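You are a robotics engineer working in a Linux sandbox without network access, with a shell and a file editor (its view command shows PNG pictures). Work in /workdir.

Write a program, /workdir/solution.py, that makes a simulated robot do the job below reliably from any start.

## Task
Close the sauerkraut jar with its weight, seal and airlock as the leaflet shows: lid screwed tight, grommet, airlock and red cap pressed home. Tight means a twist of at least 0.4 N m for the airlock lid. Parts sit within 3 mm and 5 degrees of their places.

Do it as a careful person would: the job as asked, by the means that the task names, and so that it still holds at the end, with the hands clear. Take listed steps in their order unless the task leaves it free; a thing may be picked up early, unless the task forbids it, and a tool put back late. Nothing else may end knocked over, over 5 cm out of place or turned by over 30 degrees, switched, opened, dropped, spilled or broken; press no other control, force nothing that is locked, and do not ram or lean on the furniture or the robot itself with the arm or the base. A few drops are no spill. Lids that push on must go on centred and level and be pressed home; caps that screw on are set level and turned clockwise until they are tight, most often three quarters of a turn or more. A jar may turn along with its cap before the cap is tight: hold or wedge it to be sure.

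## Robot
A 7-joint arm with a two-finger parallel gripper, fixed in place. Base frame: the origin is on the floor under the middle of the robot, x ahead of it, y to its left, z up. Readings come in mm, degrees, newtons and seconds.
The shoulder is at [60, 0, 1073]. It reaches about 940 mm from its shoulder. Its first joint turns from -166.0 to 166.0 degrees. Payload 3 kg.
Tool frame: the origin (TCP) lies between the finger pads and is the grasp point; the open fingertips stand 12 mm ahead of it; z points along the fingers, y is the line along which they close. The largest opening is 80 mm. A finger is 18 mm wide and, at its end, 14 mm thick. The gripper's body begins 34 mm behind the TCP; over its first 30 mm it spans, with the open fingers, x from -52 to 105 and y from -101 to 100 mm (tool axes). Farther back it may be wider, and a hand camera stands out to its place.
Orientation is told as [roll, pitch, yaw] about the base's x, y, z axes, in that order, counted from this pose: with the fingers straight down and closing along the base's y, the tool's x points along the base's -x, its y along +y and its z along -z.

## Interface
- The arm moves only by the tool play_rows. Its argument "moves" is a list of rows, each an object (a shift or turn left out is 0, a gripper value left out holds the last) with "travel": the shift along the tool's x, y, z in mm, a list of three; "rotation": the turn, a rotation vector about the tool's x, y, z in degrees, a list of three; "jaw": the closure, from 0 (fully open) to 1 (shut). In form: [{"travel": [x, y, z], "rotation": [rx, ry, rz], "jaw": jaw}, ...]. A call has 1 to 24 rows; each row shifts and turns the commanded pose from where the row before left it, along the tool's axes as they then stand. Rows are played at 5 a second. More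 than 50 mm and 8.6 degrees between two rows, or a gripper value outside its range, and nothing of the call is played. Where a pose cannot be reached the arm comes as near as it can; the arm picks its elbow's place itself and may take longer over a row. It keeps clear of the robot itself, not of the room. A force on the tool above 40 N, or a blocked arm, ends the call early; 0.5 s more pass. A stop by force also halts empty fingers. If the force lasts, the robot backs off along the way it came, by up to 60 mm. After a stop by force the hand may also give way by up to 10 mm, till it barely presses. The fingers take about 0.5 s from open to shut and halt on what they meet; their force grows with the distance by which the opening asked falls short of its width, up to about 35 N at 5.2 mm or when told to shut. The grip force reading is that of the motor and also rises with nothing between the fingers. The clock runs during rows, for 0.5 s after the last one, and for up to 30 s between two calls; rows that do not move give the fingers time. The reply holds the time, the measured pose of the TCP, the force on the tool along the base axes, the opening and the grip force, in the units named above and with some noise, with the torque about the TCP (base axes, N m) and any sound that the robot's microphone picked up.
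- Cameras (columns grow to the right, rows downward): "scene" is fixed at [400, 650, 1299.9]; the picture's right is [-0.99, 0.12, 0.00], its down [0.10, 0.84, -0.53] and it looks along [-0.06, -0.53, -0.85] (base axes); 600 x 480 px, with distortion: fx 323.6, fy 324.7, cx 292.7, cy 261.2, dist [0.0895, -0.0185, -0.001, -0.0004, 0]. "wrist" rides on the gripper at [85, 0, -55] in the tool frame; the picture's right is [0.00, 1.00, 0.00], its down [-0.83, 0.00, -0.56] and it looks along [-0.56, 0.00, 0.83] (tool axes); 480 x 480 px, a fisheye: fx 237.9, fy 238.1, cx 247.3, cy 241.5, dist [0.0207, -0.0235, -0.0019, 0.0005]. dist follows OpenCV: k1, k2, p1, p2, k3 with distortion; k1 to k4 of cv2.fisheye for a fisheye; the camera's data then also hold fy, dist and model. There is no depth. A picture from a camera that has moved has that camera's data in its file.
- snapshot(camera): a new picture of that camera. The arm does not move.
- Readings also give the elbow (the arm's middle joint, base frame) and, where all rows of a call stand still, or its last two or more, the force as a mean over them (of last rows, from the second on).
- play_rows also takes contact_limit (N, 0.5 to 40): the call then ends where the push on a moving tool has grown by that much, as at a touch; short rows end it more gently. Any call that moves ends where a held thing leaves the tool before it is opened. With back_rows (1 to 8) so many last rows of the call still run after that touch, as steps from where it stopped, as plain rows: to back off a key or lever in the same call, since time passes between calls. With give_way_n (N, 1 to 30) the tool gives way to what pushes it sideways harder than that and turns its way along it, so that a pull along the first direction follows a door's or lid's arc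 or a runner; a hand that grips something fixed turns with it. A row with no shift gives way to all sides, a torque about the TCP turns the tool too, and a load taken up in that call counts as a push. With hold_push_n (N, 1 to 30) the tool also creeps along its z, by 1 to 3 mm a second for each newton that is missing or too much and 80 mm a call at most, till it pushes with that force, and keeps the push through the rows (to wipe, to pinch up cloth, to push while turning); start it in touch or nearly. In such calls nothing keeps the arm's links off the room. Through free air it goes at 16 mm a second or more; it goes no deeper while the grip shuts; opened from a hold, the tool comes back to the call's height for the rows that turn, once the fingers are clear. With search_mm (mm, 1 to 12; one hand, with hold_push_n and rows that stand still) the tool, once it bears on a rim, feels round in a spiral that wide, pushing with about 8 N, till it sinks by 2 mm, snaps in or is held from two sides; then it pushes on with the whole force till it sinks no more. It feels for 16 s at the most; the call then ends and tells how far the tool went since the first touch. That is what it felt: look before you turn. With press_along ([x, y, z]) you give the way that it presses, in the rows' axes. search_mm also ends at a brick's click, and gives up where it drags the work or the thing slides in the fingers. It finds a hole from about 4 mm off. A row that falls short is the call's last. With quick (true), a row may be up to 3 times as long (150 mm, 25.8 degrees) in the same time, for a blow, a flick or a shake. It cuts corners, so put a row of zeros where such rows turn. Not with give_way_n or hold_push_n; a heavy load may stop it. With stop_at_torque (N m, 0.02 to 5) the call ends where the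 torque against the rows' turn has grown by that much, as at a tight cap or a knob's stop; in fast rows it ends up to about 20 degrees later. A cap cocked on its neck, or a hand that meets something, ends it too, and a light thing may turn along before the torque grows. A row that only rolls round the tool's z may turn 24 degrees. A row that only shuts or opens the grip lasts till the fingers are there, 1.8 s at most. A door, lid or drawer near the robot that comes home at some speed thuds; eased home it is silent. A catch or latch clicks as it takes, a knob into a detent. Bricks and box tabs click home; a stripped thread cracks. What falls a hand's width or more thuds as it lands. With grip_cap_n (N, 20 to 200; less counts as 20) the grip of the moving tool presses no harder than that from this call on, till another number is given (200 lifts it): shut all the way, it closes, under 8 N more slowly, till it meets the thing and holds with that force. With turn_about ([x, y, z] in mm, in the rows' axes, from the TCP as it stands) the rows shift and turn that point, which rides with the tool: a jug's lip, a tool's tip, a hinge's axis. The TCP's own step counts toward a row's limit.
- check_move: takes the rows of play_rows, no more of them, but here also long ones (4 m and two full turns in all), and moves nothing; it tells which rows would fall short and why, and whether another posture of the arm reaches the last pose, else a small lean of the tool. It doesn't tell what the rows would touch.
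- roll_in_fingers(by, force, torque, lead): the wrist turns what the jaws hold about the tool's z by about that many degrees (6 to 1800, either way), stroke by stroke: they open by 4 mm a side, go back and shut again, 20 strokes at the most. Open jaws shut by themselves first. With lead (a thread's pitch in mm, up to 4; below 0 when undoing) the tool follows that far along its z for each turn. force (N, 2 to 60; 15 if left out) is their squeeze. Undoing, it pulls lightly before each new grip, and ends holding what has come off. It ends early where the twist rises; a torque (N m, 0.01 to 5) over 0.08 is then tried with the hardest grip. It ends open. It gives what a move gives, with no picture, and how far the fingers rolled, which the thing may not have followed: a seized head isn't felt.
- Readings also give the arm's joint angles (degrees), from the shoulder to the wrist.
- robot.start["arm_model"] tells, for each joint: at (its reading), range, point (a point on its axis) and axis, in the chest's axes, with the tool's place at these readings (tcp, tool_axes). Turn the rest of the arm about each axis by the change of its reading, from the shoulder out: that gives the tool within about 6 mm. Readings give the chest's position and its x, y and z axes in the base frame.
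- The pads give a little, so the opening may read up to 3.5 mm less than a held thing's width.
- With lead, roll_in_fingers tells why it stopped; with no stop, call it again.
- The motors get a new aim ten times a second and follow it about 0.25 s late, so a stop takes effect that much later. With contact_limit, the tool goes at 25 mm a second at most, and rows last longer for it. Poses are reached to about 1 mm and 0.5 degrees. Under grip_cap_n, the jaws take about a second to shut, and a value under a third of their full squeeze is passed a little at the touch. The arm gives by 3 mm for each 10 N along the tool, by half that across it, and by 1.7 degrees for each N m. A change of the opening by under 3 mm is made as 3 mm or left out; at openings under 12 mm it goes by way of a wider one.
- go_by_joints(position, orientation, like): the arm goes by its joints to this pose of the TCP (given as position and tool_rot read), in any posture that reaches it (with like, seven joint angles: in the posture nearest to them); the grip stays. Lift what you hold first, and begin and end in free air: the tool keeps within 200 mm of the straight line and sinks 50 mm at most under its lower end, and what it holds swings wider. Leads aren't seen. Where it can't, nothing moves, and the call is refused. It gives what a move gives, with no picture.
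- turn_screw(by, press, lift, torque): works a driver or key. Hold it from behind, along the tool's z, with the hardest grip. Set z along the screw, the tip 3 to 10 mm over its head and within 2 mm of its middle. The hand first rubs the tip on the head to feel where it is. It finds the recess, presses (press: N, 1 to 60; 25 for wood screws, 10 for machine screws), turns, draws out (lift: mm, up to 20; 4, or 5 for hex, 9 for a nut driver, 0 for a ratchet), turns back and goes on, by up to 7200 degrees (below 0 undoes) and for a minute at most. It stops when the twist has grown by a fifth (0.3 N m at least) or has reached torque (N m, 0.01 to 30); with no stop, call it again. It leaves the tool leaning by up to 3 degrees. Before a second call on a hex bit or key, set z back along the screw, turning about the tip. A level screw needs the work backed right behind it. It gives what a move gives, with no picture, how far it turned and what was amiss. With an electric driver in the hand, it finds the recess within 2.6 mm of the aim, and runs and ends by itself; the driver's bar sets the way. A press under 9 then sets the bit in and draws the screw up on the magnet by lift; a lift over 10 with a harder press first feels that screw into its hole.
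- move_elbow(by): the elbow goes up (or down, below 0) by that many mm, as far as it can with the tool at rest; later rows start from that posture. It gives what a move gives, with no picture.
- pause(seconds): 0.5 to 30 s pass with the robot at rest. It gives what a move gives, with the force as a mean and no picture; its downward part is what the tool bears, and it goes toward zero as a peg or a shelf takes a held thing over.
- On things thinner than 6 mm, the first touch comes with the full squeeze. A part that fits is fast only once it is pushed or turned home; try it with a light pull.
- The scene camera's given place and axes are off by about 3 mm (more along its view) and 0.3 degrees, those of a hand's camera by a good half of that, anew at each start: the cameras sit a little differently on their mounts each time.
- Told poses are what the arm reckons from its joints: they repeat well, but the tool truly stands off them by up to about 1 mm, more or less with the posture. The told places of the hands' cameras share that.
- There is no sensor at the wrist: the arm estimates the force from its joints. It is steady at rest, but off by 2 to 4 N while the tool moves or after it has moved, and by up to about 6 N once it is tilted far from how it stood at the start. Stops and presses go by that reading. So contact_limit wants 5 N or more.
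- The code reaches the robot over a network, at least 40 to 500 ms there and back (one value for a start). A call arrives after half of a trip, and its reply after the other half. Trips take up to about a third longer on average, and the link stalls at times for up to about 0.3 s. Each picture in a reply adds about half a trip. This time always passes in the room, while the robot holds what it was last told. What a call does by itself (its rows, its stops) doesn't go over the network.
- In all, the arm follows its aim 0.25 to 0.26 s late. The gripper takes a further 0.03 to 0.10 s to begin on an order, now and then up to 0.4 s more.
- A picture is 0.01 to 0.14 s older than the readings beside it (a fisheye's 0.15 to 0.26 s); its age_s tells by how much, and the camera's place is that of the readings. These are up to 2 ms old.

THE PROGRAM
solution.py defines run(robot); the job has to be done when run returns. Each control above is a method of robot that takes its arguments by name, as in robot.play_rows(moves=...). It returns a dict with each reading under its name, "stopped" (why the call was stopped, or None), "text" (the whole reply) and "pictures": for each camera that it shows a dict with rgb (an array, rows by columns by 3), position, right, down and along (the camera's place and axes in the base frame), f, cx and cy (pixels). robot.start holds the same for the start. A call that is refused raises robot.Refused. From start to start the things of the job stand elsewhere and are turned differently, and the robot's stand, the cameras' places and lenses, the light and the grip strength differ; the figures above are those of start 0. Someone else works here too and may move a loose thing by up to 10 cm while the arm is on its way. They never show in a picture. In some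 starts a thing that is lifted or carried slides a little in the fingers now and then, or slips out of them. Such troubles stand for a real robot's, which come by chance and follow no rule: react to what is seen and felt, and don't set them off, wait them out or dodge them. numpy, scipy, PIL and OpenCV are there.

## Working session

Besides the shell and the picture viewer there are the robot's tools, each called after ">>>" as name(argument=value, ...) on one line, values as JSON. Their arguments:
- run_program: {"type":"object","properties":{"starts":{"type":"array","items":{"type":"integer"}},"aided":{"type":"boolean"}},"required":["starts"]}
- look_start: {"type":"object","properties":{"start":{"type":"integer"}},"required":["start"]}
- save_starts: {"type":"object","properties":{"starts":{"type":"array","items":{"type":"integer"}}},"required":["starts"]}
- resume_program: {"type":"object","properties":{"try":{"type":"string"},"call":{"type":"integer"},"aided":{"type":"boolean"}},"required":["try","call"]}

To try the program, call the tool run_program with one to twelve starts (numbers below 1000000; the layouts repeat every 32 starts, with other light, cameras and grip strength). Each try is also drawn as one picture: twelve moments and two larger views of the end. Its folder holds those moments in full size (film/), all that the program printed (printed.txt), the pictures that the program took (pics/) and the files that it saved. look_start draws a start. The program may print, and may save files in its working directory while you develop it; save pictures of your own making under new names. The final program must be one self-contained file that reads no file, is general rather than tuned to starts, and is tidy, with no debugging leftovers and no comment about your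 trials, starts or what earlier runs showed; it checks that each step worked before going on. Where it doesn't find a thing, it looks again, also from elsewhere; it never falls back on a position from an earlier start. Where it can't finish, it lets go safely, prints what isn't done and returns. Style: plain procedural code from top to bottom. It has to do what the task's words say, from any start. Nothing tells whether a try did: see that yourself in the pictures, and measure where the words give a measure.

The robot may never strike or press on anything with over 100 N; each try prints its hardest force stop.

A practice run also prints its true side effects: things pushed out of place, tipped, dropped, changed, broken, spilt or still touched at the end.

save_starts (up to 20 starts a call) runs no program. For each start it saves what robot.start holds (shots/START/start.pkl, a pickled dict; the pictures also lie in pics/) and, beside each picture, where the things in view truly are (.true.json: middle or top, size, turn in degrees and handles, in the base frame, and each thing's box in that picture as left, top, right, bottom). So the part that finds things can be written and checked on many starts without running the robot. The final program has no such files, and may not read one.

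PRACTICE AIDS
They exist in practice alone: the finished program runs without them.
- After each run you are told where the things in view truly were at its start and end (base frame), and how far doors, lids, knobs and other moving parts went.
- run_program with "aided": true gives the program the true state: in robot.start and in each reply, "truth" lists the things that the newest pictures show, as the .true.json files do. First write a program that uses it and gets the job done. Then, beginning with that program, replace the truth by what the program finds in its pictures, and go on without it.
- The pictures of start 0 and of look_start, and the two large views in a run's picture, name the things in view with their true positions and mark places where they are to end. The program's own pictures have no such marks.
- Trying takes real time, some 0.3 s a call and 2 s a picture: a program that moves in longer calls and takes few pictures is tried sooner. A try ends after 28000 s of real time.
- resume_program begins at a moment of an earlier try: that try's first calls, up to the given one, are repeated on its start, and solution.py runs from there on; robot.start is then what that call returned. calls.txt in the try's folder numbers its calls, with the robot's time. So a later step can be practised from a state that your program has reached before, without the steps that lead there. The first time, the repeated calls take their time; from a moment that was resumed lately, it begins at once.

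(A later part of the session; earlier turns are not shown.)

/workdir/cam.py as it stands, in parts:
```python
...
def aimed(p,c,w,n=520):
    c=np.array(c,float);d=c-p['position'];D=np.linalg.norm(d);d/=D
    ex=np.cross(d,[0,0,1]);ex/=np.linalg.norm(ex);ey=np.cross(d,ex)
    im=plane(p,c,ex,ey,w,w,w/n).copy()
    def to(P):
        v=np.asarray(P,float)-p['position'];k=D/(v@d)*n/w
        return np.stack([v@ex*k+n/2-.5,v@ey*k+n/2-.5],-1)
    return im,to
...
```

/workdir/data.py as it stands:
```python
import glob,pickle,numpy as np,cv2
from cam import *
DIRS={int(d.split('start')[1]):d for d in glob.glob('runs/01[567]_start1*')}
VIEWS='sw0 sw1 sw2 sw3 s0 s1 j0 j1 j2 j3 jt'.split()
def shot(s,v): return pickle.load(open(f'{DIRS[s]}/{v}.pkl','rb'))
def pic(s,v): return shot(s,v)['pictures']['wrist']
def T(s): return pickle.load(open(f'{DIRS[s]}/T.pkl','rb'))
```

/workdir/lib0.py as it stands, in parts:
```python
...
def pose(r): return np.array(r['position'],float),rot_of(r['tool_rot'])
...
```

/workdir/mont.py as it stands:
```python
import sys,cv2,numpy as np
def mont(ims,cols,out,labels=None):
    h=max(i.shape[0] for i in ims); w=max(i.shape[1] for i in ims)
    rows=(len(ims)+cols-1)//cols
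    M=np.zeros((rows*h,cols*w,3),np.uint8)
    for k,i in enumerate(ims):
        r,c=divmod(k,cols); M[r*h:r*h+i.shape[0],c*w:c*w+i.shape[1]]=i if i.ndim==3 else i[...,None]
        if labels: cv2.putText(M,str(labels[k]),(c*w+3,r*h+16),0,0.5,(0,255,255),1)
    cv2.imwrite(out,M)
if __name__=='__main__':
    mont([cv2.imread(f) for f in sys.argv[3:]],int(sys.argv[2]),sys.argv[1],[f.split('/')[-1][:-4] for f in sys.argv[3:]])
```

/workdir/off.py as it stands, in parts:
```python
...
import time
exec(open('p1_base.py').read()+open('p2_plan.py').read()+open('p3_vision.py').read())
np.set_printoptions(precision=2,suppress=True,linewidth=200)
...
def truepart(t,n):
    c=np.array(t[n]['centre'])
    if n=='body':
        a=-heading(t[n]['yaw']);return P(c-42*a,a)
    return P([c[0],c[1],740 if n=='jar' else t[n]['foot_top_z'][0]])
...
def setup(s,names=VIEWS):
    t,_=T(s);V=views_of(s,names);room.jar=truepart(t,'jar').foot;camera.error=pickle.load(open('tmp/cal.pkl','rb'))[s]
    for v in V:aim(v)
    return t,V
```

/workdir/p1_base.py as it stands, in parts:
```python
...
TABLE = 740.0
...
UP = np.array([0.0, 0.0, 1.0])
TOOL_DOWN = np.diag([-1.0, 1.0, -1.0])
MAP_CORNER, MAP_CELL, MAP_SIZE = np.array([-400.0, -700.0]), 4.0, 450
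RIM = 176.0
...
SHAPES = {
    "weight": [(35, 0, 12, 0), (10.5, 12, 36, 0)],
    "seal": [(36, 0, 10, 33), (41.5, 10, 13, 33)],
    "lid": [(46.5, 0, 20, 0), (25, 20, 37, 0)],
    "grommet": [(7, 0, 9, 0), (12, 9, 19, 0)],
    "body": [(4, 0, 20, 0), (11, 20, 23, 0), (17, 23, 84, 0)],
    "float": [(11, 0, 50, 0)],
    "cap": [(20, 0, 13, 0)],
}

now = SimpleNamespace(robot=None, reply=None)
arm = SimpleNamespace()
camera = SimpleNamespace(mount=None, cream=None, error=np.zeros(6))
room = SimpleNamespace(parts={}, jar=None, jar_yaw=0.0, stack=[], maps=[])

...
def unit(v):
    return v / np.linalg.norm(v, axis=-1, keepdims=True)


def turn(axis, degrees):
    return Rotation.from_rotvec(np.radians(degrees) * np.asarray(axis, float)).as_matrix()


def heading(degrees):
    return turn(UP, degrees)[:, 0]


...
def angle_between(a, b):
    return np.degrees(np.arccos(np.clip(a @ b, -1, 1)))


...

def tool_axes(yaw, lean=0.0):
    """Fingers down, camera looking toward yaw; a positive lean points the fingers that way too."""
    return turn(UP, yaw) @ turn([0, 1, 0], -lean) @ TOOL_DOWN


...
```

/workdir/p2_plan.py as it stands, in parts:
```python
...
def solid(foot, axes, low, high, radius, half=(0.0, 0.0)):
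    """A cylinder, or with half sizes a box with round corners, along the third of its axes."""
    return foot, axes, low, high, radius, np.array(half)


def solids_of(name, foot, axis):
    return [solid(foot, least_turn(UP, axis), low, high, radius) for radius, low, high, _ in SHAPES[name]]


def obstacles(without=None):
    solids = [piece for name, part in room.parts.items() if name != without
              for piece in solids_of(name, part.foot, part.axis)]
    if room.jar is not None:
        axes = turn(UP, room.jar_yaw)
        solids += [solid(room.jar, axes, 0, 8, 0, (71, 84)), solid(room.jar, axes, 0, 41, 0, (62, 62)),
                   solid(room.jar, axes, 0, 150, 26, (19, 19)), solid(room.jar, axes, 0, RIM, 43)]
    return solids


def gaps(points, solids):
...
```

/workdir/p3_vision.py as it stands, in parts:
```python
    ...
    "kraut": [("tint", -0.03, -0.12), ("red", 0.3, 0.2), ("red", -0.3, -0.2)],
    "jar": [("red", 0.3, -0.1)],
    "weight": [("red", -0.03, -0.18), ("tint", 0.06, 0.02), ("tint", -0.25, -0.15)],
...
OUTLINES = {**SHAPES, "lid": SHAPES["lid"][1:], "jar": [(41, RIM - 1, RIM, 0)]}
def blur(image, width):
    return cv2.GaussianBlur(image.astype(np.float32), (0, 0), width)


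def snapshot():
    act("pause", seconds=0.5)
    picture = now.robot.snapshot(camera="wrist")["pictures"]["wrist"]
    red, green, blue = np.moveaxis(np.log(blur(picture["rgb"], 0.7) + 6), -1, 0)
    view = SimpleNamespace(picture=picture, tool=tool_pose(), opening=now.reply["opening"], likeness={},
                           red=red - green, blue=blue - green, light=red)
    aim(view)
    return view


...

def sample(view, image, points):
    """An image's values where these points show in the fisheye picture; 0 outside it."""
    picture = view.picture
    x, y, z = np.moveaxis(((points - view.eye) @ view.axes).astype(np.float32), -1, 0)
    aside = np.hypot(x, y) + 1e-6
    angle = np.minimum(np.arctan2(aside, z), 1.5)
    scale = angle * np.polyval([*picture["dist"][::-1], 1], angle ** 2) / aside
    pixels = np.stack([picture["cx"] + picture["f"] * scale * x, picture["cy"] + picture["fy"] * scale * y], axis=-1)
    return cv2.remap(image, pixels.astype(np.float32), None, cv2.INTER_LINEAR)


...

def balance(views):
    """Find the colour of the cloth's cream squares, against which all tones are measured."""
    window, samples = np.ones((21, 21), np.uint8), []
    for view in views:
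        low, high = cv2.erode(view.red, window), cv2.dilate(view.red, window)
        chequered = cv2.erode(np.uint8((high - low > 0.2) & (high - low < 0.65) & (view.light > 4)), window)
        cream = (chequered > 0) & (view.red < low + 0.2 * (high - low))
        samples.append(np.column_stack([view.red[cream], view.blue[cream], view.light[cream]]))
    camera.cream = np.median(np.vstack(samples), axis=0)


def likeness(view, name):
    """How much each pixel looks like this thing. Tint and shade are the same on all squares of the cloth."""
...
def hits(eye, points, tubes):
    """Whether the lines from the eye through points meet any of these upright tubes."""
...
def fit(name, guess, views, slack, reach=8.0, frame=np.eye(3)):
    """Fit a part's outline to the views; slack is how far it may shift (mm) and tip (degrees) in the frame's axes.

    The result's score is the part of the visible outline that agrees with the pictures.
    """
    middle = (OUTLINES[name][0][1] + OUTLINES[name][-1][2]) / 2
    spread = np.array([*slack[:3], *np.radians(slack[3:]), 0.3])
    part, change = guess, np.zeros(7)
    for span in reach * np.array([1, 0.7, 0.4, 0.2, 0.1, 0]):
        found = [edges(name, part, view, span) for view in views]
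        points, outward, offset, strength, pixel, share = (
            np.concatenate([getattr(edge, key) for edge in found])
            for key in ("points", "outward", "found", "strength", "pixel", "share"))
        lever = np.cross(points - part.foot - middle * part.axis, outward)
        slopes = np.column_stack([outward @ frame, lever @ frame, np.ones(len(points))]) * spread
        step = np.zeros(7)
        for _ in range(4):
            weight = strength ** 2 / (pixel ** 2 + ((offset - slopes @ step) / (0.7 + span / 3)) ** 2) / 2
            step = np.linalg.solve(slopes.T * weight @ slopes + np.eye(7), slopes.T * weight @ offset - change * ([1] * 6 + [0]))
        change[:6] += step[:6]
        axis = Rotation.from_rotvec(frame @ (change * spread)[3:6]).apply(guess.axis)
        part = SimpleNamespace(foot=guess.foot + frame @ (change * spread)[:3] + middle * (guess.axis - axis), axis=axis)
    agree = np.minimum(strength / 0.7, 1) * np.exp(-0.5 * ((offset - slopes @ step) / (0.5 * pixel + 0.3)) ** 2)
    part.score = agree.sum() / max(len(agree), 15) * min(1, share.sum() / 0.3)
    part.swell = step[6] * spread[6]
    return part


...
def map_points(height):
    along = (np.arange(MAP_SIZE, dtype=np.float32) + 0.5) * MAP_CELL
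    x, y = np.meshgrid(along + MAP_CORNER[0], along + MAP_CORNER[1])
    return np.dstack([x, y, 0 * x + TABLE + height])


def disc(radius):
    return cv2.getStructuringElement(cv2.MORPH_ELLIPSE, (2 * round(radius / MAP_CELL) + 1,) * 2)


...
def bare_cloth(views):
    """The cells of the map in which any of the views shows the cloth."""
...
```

View /workdir/tmp/a.png

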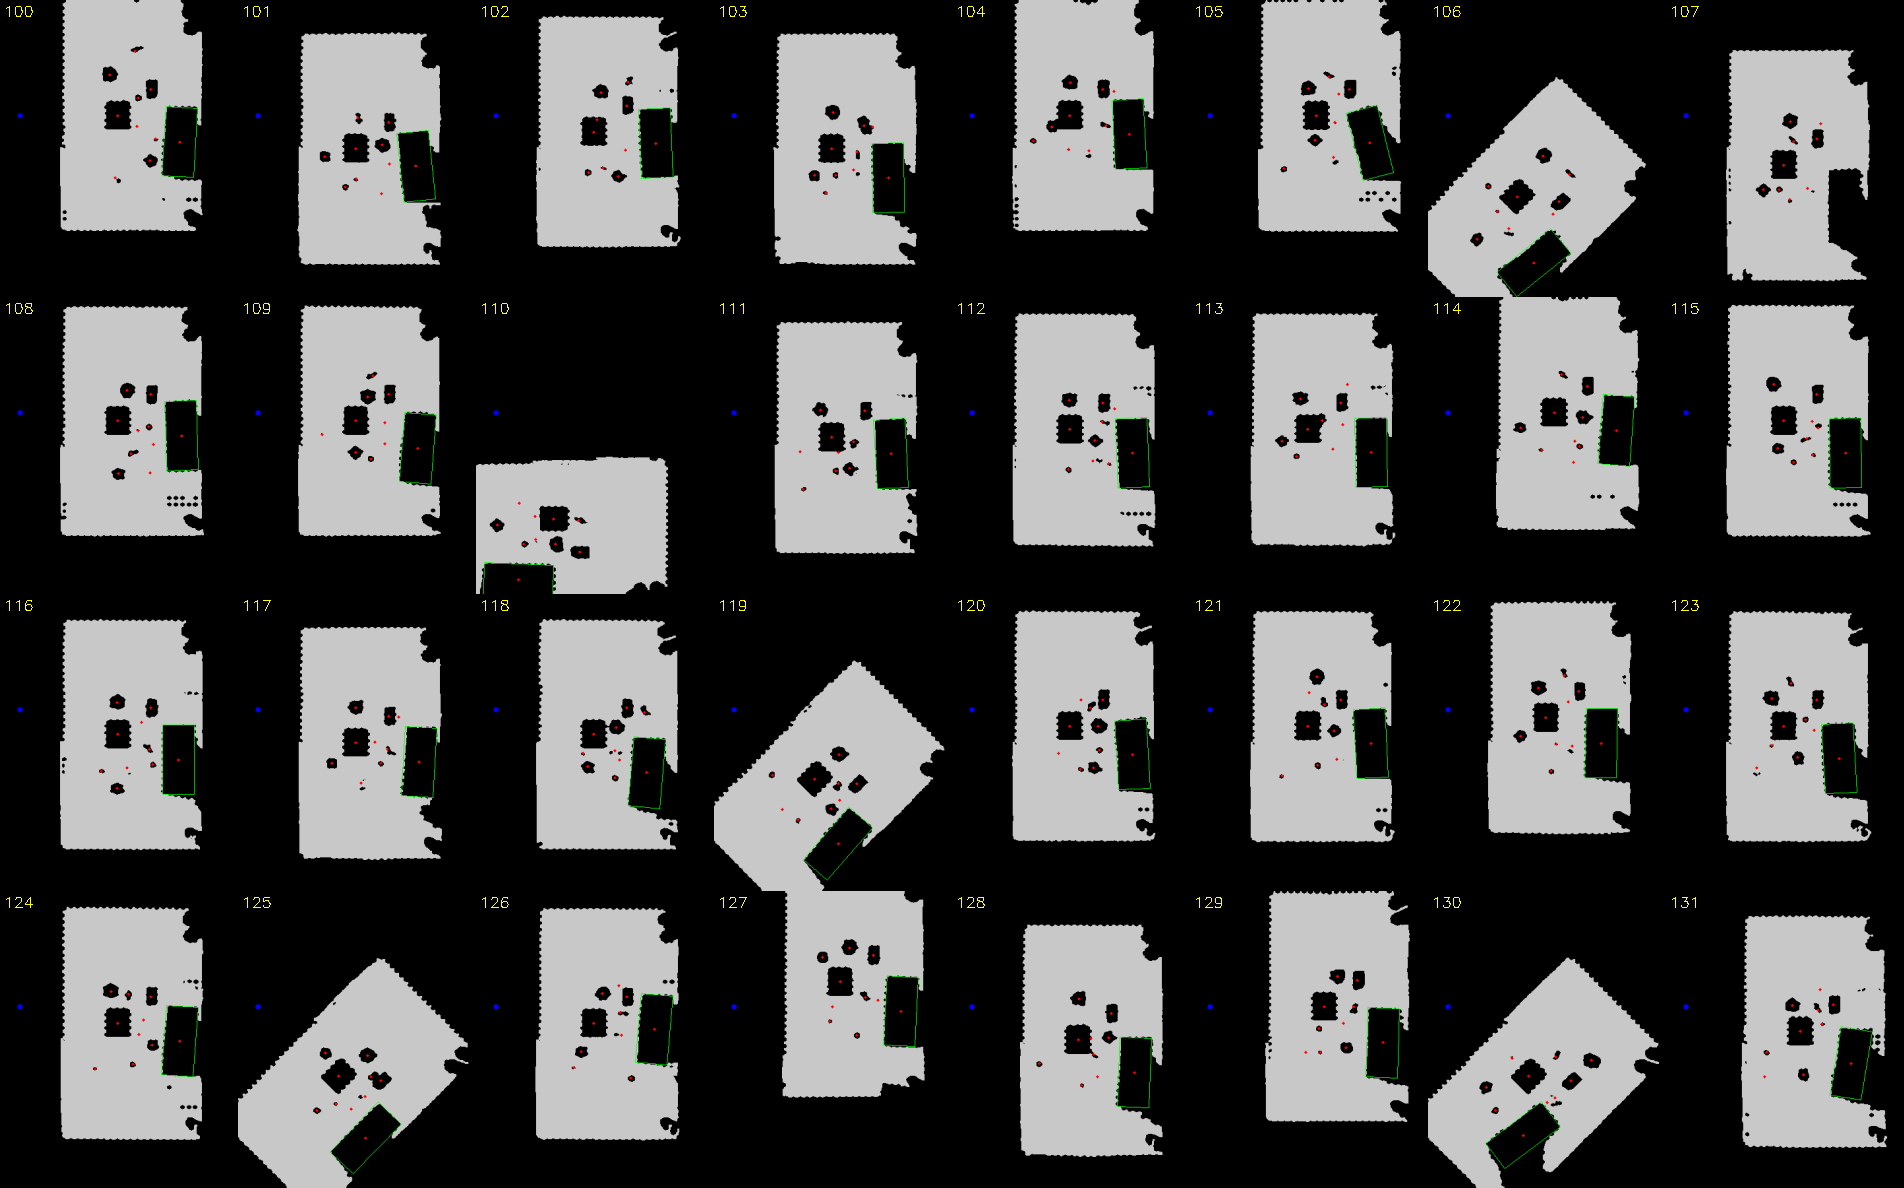

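```bash
cd /workdir && python - <<'E'
s=open('p1_base.py').read()
s=s.replace("np.array([-400.0, -700.0]), 4.0, 450","np.array([-500.0, -700.0]), 4.0, 475")
s=s.replace("room = SimpleNamespace(parts={}, jar=None, jar_yaw=0.0, stack=[], maps=[])","room = SimpleNamespace(parts={}, jar=None, jar_yaw=0.0, fitted=[], maps=[], cloth=None)")
s=s.replace('''    "cap": [(20, 0, 13, 0)],
}
''','''    "cap": [(20, 0, 13, 0)],
}
# The height above the table at which each part's foot belongs.
SEATS = {"weight": 126.0, "seal": 166.0, "lid": 162.5, "grommet": 191.5, "body": 192.0, "float": 218.0, "cap": 266.5}
''')
s=s.replace('''def tool_axes(yaw''','''def pose(foot, axis=UP):
    return SimpleNamespace(foot=np.array(foot, float), axis=np.array(axis, float))


def length(name):
    return SHAPES[name][-1][2]


def middle(name, part):
    return part.foot + length(name) / 2 * part.axis


def tool_axes(yaw''')
open('p1_base.py','w').write(s)
s=open('p3_vision.py').read()
s=s.replace('''    "jar": [("red", 0.3''','''    "wood": [("tint", -0.15, -0.25), ("red", 0.15, 0.25), ("red", 0.65, 0.55)],
    "jar": [("red", 0.3''')
a=s.index('def sample');b=s.index('def balance')
s=s[:a]+'''def pixels(view, points):
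    picture = view.picture
    x, y, z = np.moveaxis(((points - view.eye) @ view.axes).astype(np.float32), -1, 0)
    aside = np.hypot(x, y) + 1e-6
    angle = np.minimum(np.arctan2(aside, z), 1.5)
    scale = angle * np.polyval([*picture["dist"][::-1], 1], angle ** 2) / aside
    return np.dstack([picture["cx"] + picture["f"] * scale * x, picture["cy"] + picture["fy"] * scale * y])


def sample(view, image, points):
    """An image's values where these rows of points show in the fisheye picture."""
    return cv2.remap(image, pixels(view, points).astype(np.float32), None, cv2.INTER_LINEAR)


def in_sight(view, points):
    """Whether points are in the picture and hidden neither by the hand nor by the jar."""
    place, axes = view.tool
    eye, ray = (view.eye - place) @ axes, unit(points - view.eye)
    right, down, along = np.moveaxis(ray @ view.axes, -1, 0)
    x, y, z = np.moveaxis(ray @ axes, -1, 0)
    seen = (along > 0.5) & (abs(right) < 0.82) & (abs(down) < 0.82) & (z > -0.41 * x)
    for face in (-10, 0, 10):
        far = (face - eye[0]) / np.minimum(x, -1e-3)
        ahead, out = eye[2] + far * z, abs(eye[1] + far * y) - view.opening / 2
        seen &= (ahead > 14) | (out < -2) | (out > 25 - 0.55 * ahead)
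    if room.jar is not None:
        tubes = [(56, 45, 150, 0), (50, 150, RIM + 8, 0), (28, RIM, view.stack_top + 5, 0)]
        seen &= (points[..., 2] > TABLE + 100) | ~hits(view.eye - room.jar, points - room.jar, tubes)
    return seen


'''+s[b:]
s=s.replace('''likeness={},
                           red=red - green, blue=blue - green, light=red)''','''stack_top=stack_top(),
                           red=red - green, blue=blue - green, light=red, likeness={})''')
s=s.replace("    middle = (OUTLINES[name][0][1] + OUTLINES[name][-1][2]) / 2\n","    pivot = (OUTLINES[name][0][1] + OUTLINES[name][-1][2]) / 2\n").replace("- middle * part.axis","- pivot * part.axis")
s=s.replace("SimpleNamespace(foot=guess.foot + frame @ (change * spread)[:3] + middle * (guess.axis - axis), axis=axis)","pose(guess.foot + frame @ (change * spread)[:3] + pivot * (guess.axis - axis), axis)")
s+='''

def from_above(views, names, height):
    """Maps of the likeness to each of these things, averaged over the views that show the cell."""
    points = map_points(height)
    totals, weights = np.zeros((len(names), MAP_SIZE, MAP_SIZE)), 0.02
    for view in views:
        weight = in_sight(view, points) * (400 / np.linalg.norm(points - view.eye, axis=-1)) ** 3
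        where = pixels(view, points).astype(np.float32)
        totals += [weight * cv2.remap(likeness(view, name), where, None, cv2.INTER_LINEAR) for name in names]
        weights = weights + weight
    return totals / weights


def peaks(heat, radius, count):
    """The places on the table where a map has its strongest patches of about this radius."""
    heat = blur(heat, 0.7 * radius / MAP_CELL) - blur(heat, 2 * radius / MAP_CELL)
    tops = (heat == cv2.dilate(heat, disc(radius))) & (heat > 0.02)
    return map_points(0)[tops][np.argsort(-heat[tops])[:count]]


def hull(mask):
    corners = cv2.convexHull(cv2.findNonZero(np.uint8(mask)))
    return cv2.fillConvexPoly(np.zeros(mask.shape, np.uint8), corners, 1)


def find_jar(views):
    """The jar is a tall yellowish column in the largest hole of the cloth, or None."""
    bare = bare_cloth(views)
    if bare.sum() < 5000:
        return None
    column = from_above(views, ["kraut"], 20)[0] * from_above(views, ["kraut"], SEATS["weight"])[0]
    spots = peaks(column * ~bare * cv2.erode(hull(bare), disc(80)), 45, 1)
    return spots[0] if len(spots) else None


def map_room(views):
    """Map what stands on the cloth besides the jar and the parts: tall things, and low wooden ones."""
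    bare = bare_cloth(views)
    inside = cv2.erode(hull(bare), disc(12)) > 0
    around = map_points(0) - room.jar
    timber, plate = from_above(views, ["wood"], 24)[0], from_above(views, ["kraut"], 8)[0]
    near = np.linalg.norm(around, axis=-1) < 130
    cover = [(plate[near] - 0.5)[(abs(around[near] @ turn(UP, yaw)) < (70, 83, 1)).all(axis=1)].sum()
             for yaw in range(180)]
    room.jar_yaw = float(np.argmax(cover))
    holder = (abs(around @ turn(UP, room.jar_yaw)) < (80, 93, 1)).all(axis=-1)
    wide = cv2.morphologyEx(np.uint8(~bare & ~holder), cv2.MORPH_OPEN, disc(60))
    tall = (cv2.dilate(wide, disc(26)) > 0) & ~bare & inside
    low = cv2.morphologyEx(np.uint8((timber > 0.6) & ~holder & inside), cv2.MORPH_OPEN, np.ones((4, 4))) > 0
    room.cloth = inside & ~tall
    room.maps = [(MAP_CELL * (cv2.distanceTransform(np.uint8(~mask), cv2.DIST_L2, 5) - 0.8).clip(0, 100), height)
                 for mask, height in ((tall, 270), (low, 26))]


def resting_poses(name, spot):
    """The ways in which a part can rest on the table with its middle over a spot."""
    axes = [UP, -UP] if name in ("seal", "grommet", "body") else [UP]
    if name in ("grommet", "body", "float"):
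        rising = 0.6 if name == "grommet" else 0
        axes += [unit(heading(yaw) + rising * UP) for yaw in range(0, 180 if name == "float" else 360, 45)]
    poses = [pose(spot - length(name) / 2 * axis, axis) for axis in axes]
    for part in poses:
        part.foot[2] += TABLE - lowest(name, part)
    return poses


def lowest(name, part):
    aside = np.hypot(*part.axis[:2])
    return part.foot[2] + min(height * part.axis[2] - radius * aside
                              for radius, *heights, _ in SHAPES[name] for height in heights)


def identify(name, spot, views):
    """The pose near a spot that explains the views best; a plain upright one is preferred."""
    views = [view for view in views if in_sight(view, spot + 15 * UP)]
    views = sorted(views, key=lambda view: np.linalg.norm(view.eye - spot))[:4]
    if not views:
        return None
    guesses = resting_poses(name, spot)
    fits = [fit(name, guess, views, (8, 8, 1, 0, 0, 25)) for guess in guesses]
    fits[0].score += 0.03
    best = max(fits, key=lambda part: part.score)
    loose = fit(name, best, views, (4, 4, 4, 8, 8, 8), 4)
    return loose if loose.score > best.score + 0.1 else best


def find_parts(names, views):
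    """The poses of those of the named parts that the views show."""
    found = {}
    for name, heat in zip(names, from_above(views, names, 16)):
        radius = max(tube[0] for tube in OUTLINES[name])
        for spot in peaks(heat * room.cloth, radius, 4):
            part = identify(name, spot, views)
            if part is not None and (name not in found or part.score > found[name].score):
                found[name] = part
            if name in found and found[name].score > 0.7:
                break
    return found
'''
open('p3_vision.py','w').write(s)
s=open('p2_plan.py').read()
s=s.replace('''def obstacles(without=None):''','''def stack_top():
    return max([RIM] + [SEATS[name] + length(name) for name in room.fitted])


def obstacles(without=None):''')
s=s.replace('''solid(room.jar, axes, 0, RIM, 43)]
''','''solid(room.jar, axes, 0, RIM, 43)]
        solids += [piece for name in room.fitted if name != without
                   for piece in solids_of(name, room.jar + SEATS[name] * UP, UP)]
''')
open('p2_plan.py','w').write(s)
E
cat > t10.py <<'E'
from off import *
import sys
ims=[]
for s in range(int(sys.argv[1]),int(sys.argv[2])):
    t,V=setup(s);J=room.jar;room.jar=None;t0=time.time();j=find_jar(V[:4]);room.jar=J;t1=time.time()
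    map_room(V[:10]);t2=time.time();F=find_parts(list(SHAPES),V[:10]);t3=time.time()
    o=f'{s} jar {np.linalg.norm(j-J):.0f} yaw {(room.jar_yaw-t["jar"]["yaw"])%180-90:.0f} |'
    for n in SHAPES:
        if n not in F:o+=f' {n} MISSING';continue
        tp=truepart(t,n);d=np.linalg.norm((middle(n,F[n])-t[n]['centre'])[:2]);a=angle_between(tp.axis,F[n].axis)
        o+=f' {n[:2]} {d:.1f}'+(f'/{a:.0f}deg' if a>1 else '')+f' ({F[n].score:.2f})'
    print(o,f'{t1-t0:.1f} {t2-t1:.1f} {t3-t2:.1f}')
    im=np.dstack([room.cloth*80,(room.maps[0][0]==0)*200,(room.maps[1][0]==0)*255]).astype(np.uint8)
    c=lambda p:((np.array(p[:2])-MAP_CORNER)/4*16-8)
    x=t['block'];R=turn(UP,x['yaw']);cv2.polylines(im,[np.int32([c(x['centre']+R@[a*55,b_*28,0]) for a,b_ in((1,1),(1,-1),(-1,-1),(-1,1))])],True,(255,255,255),1,8,4)
    k=np.int32((J[:2]-MAP_CORNER)/4);ims.append(im[k[1]-110:k[1]+110,k[0]-80:k[0]+140])
mont(ims,8,f'tmp/m{sys.argv[1]}.png')
E
export OMP_NUM_THREADS=1 OPENBLAS_NUM_THREADS=1; python t10.py 100 116 > tmp/o1 2>&1 & python t10.py 116 132 > tmp/o2 2>&1; wait; cat tmp/o1 tmp/o2; python mont.py tmp/a.png 1 tmp/m100.png tmp/m116.png
```

```text
100 jar 9 yaw 0 | we 1.7 (0.56) se 0.6 (0.79) li 1.0 (0.89) gr 0.3 (0.94) bo 2.0/2deg (0.46) fl 0.9 (0.90) ca 1.2 (0.74) 0.9 5.9 5.9
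101 jar 9 yaw 0 | we 1.0 (0.66) se 0.6 (0.73) li 0.6 (0.78) gr 1.0 (0.78) bo 0.8 (0.72) fl 1.3 (0.85) ca 0.7 (0.78) 0.6 4.3 3.9
102 jar 9 yaw 0 | we 2.3 (0.51) se 1.5 (0.69) li 1.8 (0.85) gr 1.6/2deg (0.77) bo 0.8 (0.62) fl 0.7 (0.79) ca 1.4 (0.75) 0.7 3.9 5.5
103 jar 9 yaw 0 | we 2.5 (0.60) se 0.9 (0.68) li 1.8 (0.87) gr 508.7/59deg (0.53) bo 0.3 (0.65) fl 0.9 (0.79) ca 1.1 (0.73) 0.7 4.4 7.1
104 jar 13 yaw 0 | we 2.0 (0.70) se 1.5 (0.85) li 1.2 (0.87) gr 2.3 (0.74) bo 1.9/90deg (0.74) fl 1.6 (0.80) ca 1.7 (0.70) 0.6 4.1 4.3
105 jar 11 yaw 0 | we 1.6 (0.64) se 2.2 (0.77) li 1.2 (0.79) gr 0.7 (0.84) bo 2.2 (0.51) fl 0.5 (0.75) ca 1.7 (0.73) 0.6 4.9 5.9
106 jar 12 yaw 0 | we 2.2 (0.57) se 3.2 (0.65) li 0.5 (0.63) gr 2.6 (0.49) bo 2.6 (0.52) fl 1.2 (0.64) ca 1.2 (0.66) 0.7 4.8 8.2
107 jar 14 yaw 0 | we 1.5 (0.60) se 1.1 (0.79) li 0.5 (0.89) gr 0.7 (0.86) bo 1.5 (0.64) fl 0.8 (0.91) ca 1.2 (0.80) 0.6 4.6 6.1
108 jar 14 yaw 2 | we 0.8 (0.58) se 0.8 (0.81) li 1.1 (0.80) gr 0.4 (0.78) bo 22.9/179deg (0.49) fl 0.8 (0.81) ca 1.0 (0.81) 0.6 4.7 5.4
109 jar 14 yaw 0 | we 1.4 (0.56) se 2.0 (0.76) li 1.0 (0.74) gr 3.1 (0.76) bo 1.6/1deg (0.59) fl 0.6 (0.77) ca 2.0 (0.69) 0.6 4.3 5.5
110 jar 21 yaw -2 | we 2.5 (0.46) se 3.0 (0.79) li 2.9 (0.82) gr 2.5 (0.78) bo 2.0 (0.67) fl 3.2 (0.83) ca 3.6 (0.73) 0.7 4.8 5.6
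111 jar 9 yaw -2 | we 3.7 (0.65) se 1.0 (0.86) li 0.7 (0.88) gr 0.6 (0.85) bo 22.1/180deg (0.43) fl 1.7 (0.76) ca 1.1 (0.77) 0.6 4.3 5.6
112 jar 9 yaw 0 | we 3.5 (0.59) se 2.0 (0.72) li 0.5 (0.72) gr 1.9 (0.73) bo 2.9 (0.55) fl 4.1 (0.74) ca 3.1 (0.71) 0.7 4.4 5.4
113 jar 9 yaw 0 | we 2.1 (0.61) se 1.1 (0.76) li 1.7 (0.79) gr 3.2/59deg (0.64) bo 1.3 (0.44) fl 1.7 (0.69) ca 1.8 (0.75) 0.7 4.0 6.9
114 jar 11 yaw 0 | we 2.6 (0.51) se 0.2 (0.85) li 1.1 (0.74) gr 0.6 (0.83) bo 0.5 (0.46) fl 1.1 (0.68) ca 0.3 (0.74) 0.6 4.7 6.5
115 jar 14 yaw 2 | we 1.2 (0.64) se 0.5 (0.74) li 1.3 (0.78) gr 1.5 (0.60) bo 1.0 (0.68) fl 0.5 (0.81) ca 1.6 (0.76) 0.6 4.4 7.2
116 jar 13 yaw 0 | we 0.8 (0.50) se 0.7 (0.78) li 2.4 (0.64) gr 2.4 (0.62) bo 1.6 (0.46) fl 0.4 (0.83) ca 1.1 (0.72) 0.8 5.4 7.6
117 jar 9 yaw 0 | we 2.0 (0.58) se 0.5 (0.75) li 1.1 (0.85) gr 1.0 (0.66) bo 2.9 (0.54) fl 1.3 (0.61) ca 1.6 (0.68) 0.6 4.5 7.3
118 jar 13 yaw 0 | we 0.5 (0.51) se 1.8 (0.79) li 1.9 (0.73) gr 1.6/59deg (0.74) bo 1.4 (0.61) fl 0.9 (0.68) ca 1.8 (0.65) 0.6 4.2 7.2
119 jar 14 yaw 1 | we 1.7 (0.58) se 0.4 (0.86) li 0.7 (0.89) gr 1.2 (0.78) bo 0.6 (0.59) fl 0.6 (0.84) ca 1.6 (0.72) 0.6 4.2 6.0
120 jar 9 yaw 0 | we 0.4 (0.68) se 0.8 (0.83) li 0.5 (0.61) gr 1.6 (0.77) bo 1.5 (0.58) fl 1.1 (0.89) ca 1.5 (0.73) 0.6 4.1 5.9
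121 jar 9 yaw 0 | we 0.5 (0.64) se 1.0 (0.82) li 0.7 (0.87) gr 0.6 (0.88) bo 0.6 (0.70) fl 0.8 (0.75) ca 0.9 (0.70) 0.7 4.3 4.5
122 jar 10 yaw 2 | we 0.6 (0.54) se 1.2 (0.75) li 0.4 (0.79) gr 0.3 (0.89) bo 0.7 (0.69) fl 0.9 (0.72) ca 0.4 (0.64) 0.7 4.7 5.5
123 jar 9 yaw 0 | we 1.2 (0.54) se 2.3 (0.66) li 1.8 (0.79) gr 1.6 (0.69) bo 0.8 (0.64) fl 0.2 (0.57) ca 0.4 (0.61) 0.7 4.2 8.3
124 jar 9 yaw 0 | we 2.5 (0.56) se 1.4 (0.79) li 2.2 (0.86) gr 0.8 (0.86) bo 1.6 (0.73) fl 0.6 (0.88) ca 0.2 (0.76) 0.8 4.7 3.9
125 jar 14 yaw 1 | we 0.4 (0.68) se 1.9 (0.67) li 0.8 (0.65) gr 2.7 (0.80) bo 2.2 (0.69) fl 1.0 (0.81) ca 1.6 (0.70) 0.8 4.5 6.4
126 jar 9 yaw 0 | we 0.7 (0.57) se 0.3 (0.76) li 1.2 (0.82) gr 1.6 (0.81) bo 24.1/180deg (0.48) fl 0.3 (0.92) ca 3.3 (0.58) 0.6 4.2 5.9
127 jar 12 yaw -2 | we 0.4 (0.60) se 0.7 (0.68) li 1.2 (0.76) gr 3.0/59deg (0.74) bo 0.8 (0.61) fl 2.7 (0.76) ca 2.3 (0.57) 0.7 4.4 6.4
128 jar 15 yaw 1 | we 1.4 (0.63) se 1.4 (0.80) li 0.3 (0.89) gr 0.9 (0.71) bo 0.9/10deg (0.67) fl 1.5 (0.88) ca 0.7 (0.75) 0.7 4.3 5.5
129 jar 13 yaw 0 | we 0.4 (0.58) se 1.0 (0.83) li 1.1 (0.72) gr 1.3 (0.73) bo 1.3 (0.58) fl 0.6 (0.80) ca 1.1 (0.79) 0.7 4.3 6.1
130 jar 14 yaw 1 | we 0.4 (0.55) se 0.7 (0.81) li 0.4 (0.90) gr 1.4/59deg (0.75) bo 0.3 (0.72) fl 0.6 (0.83) ca 1.0 (0.88) 0.6 4.4 3.8
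131 jar 14 yaw -2 | we 1.4 (0.50) se 1.3 (0.68) li 2.1 (0.82) gr 2.0 (0.79) bo 1.4 (0.72) fl 0.9 (0.62) ca 1.9 (0.64) 0.6 4.2 4.7
```

View /workdir/tmp/a.png

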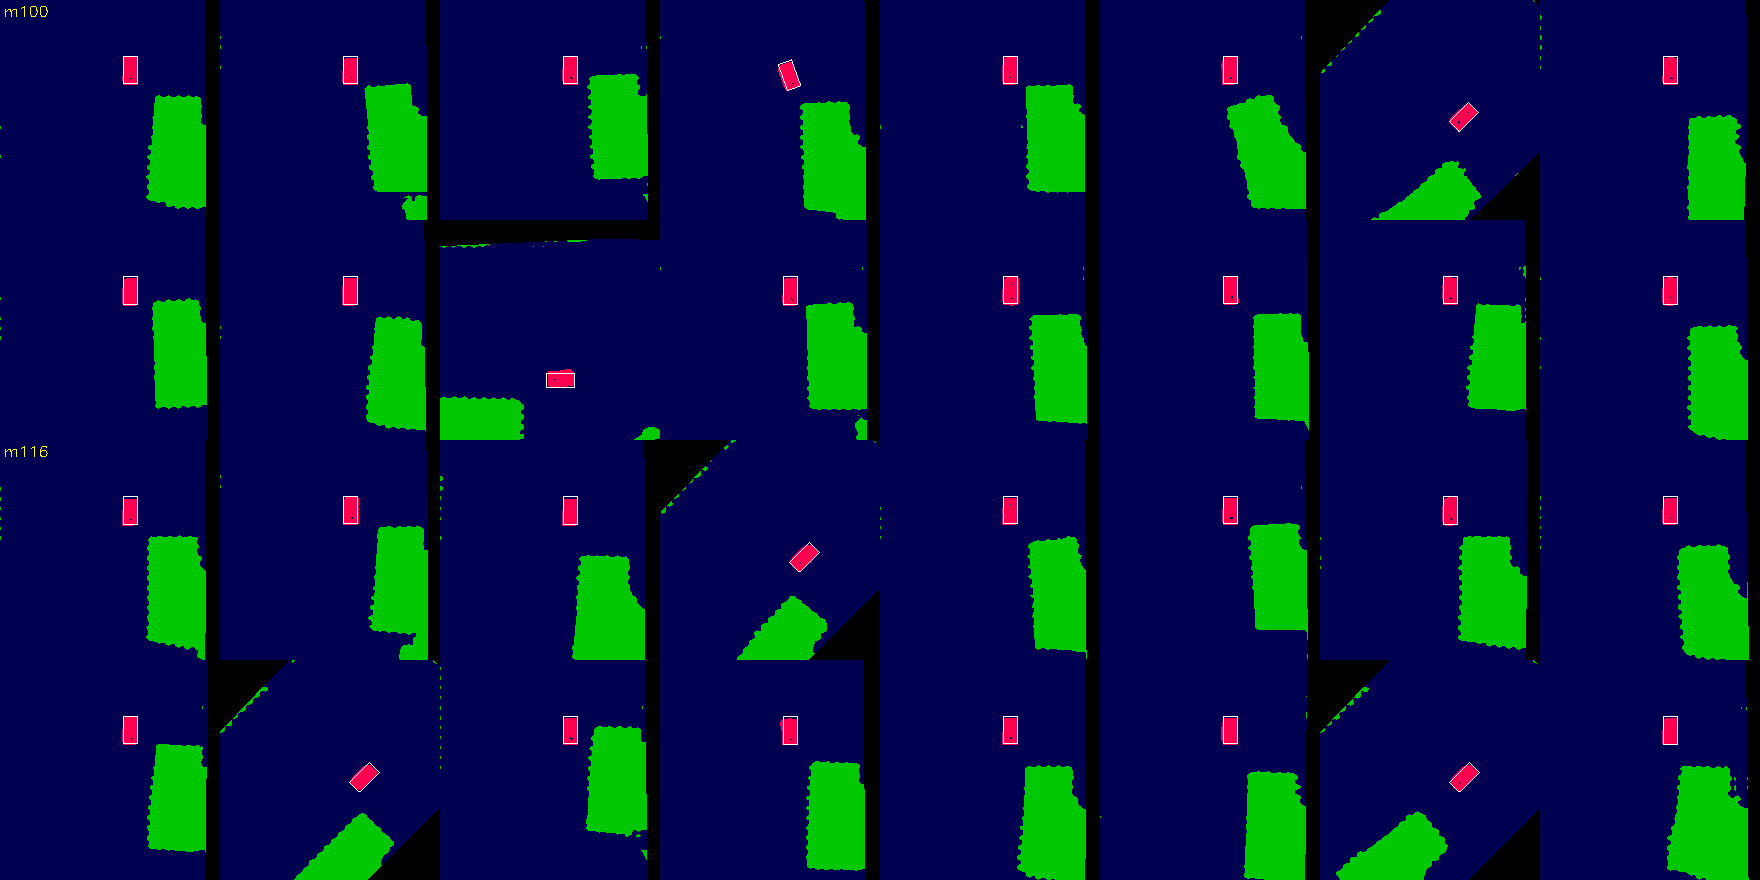

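```bash
cd /workdir && cat > t11.py <<'E'
from off import *
for s in range(100,132):
    t,_=T(s)
    for n,x in t.items():
        if n in SHAPES and (x['tilt']!=(90 if n=='body' else 0) or x['foot_top_z'][0]!=740):print(s,s%32,n,{k:x[k] for k in('centre','tilt','yaw','foot_top_z')})
ims=[]
for s,n in((104,'body'),(103,'grommet'),(130,'grommet'),(115,'grommet'),(102,'grommet'),(128,'grommet'),(128,'body')):
    t,V=setup(s);c=np.array(t[n]['centre']);V=sorted([v for v in V if in_sight(v,c)],key=lambda v:np.linalg.norm(v.eye-c))[:3]
    ims+=[aimed(v.picture,c,130,250)[0] for v in V]
mont(ims,6,'tmp/a.png')
print({k:v for k,v in shot(100,'j0')['reply'].items() if k not in('truth','text')})
E
python t11.py
```

```text
102 6 grommet {'centre': [612.0, 27.0, 757.0], 'tilt': 0, 'yaw': 90.0, 'foot_top_z': [748.0, 767.0]}
104 8 body {'centre': [814.0, 63.0, 757.0], 'tilt': 90, 'yaw': 119.0, 'foot_top_z': [735.0, 779.0]}
115 19 grommet {'centre': [801.0, 92.0, 750.0], 'tilt': 13, 'yaw': 78.0, 'foot_top_z': [738.0, 763.0]}
128 0 body {'centre': [736.0, 291.0, 760.0], 'tilt': 81, 'yaw': 50.0, 'foot_top_z': [736.0, 783.0]}
130 2 grommet {'centre': [601.0, 581.0, 750.0], 'tilt': 57, 'yaw': -46.0, 'foot_top_z': [732.0, 768.0]}
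{'stopped': None, 'clock': 23.6, 'position': [594.8, 0.2, 975.3], 'tool_rot': [0.2, 0.1, -90.0], 'ft_force': [-0.6, -0.3, -0.1], 'torque': [0.16, -0.03, -0.08], 'opening': 79.9, 'finger_force': 0.1, 'joint angles': [111.4, -13.2, -110.2, 127.5, -16.4, 48.8, 101.6], 'elbow': [168.9, -65.1, 1373.9], "joints allow a turn about the tool's z of": [20.0, -340.0], 'chest position': [0.2, -0.2, 1072.9], 'chest axes': [[1.0, 0.0, 0.0], [0.0, 1.0, 0.0], [0.0, 0.0, 1.0]]}
```

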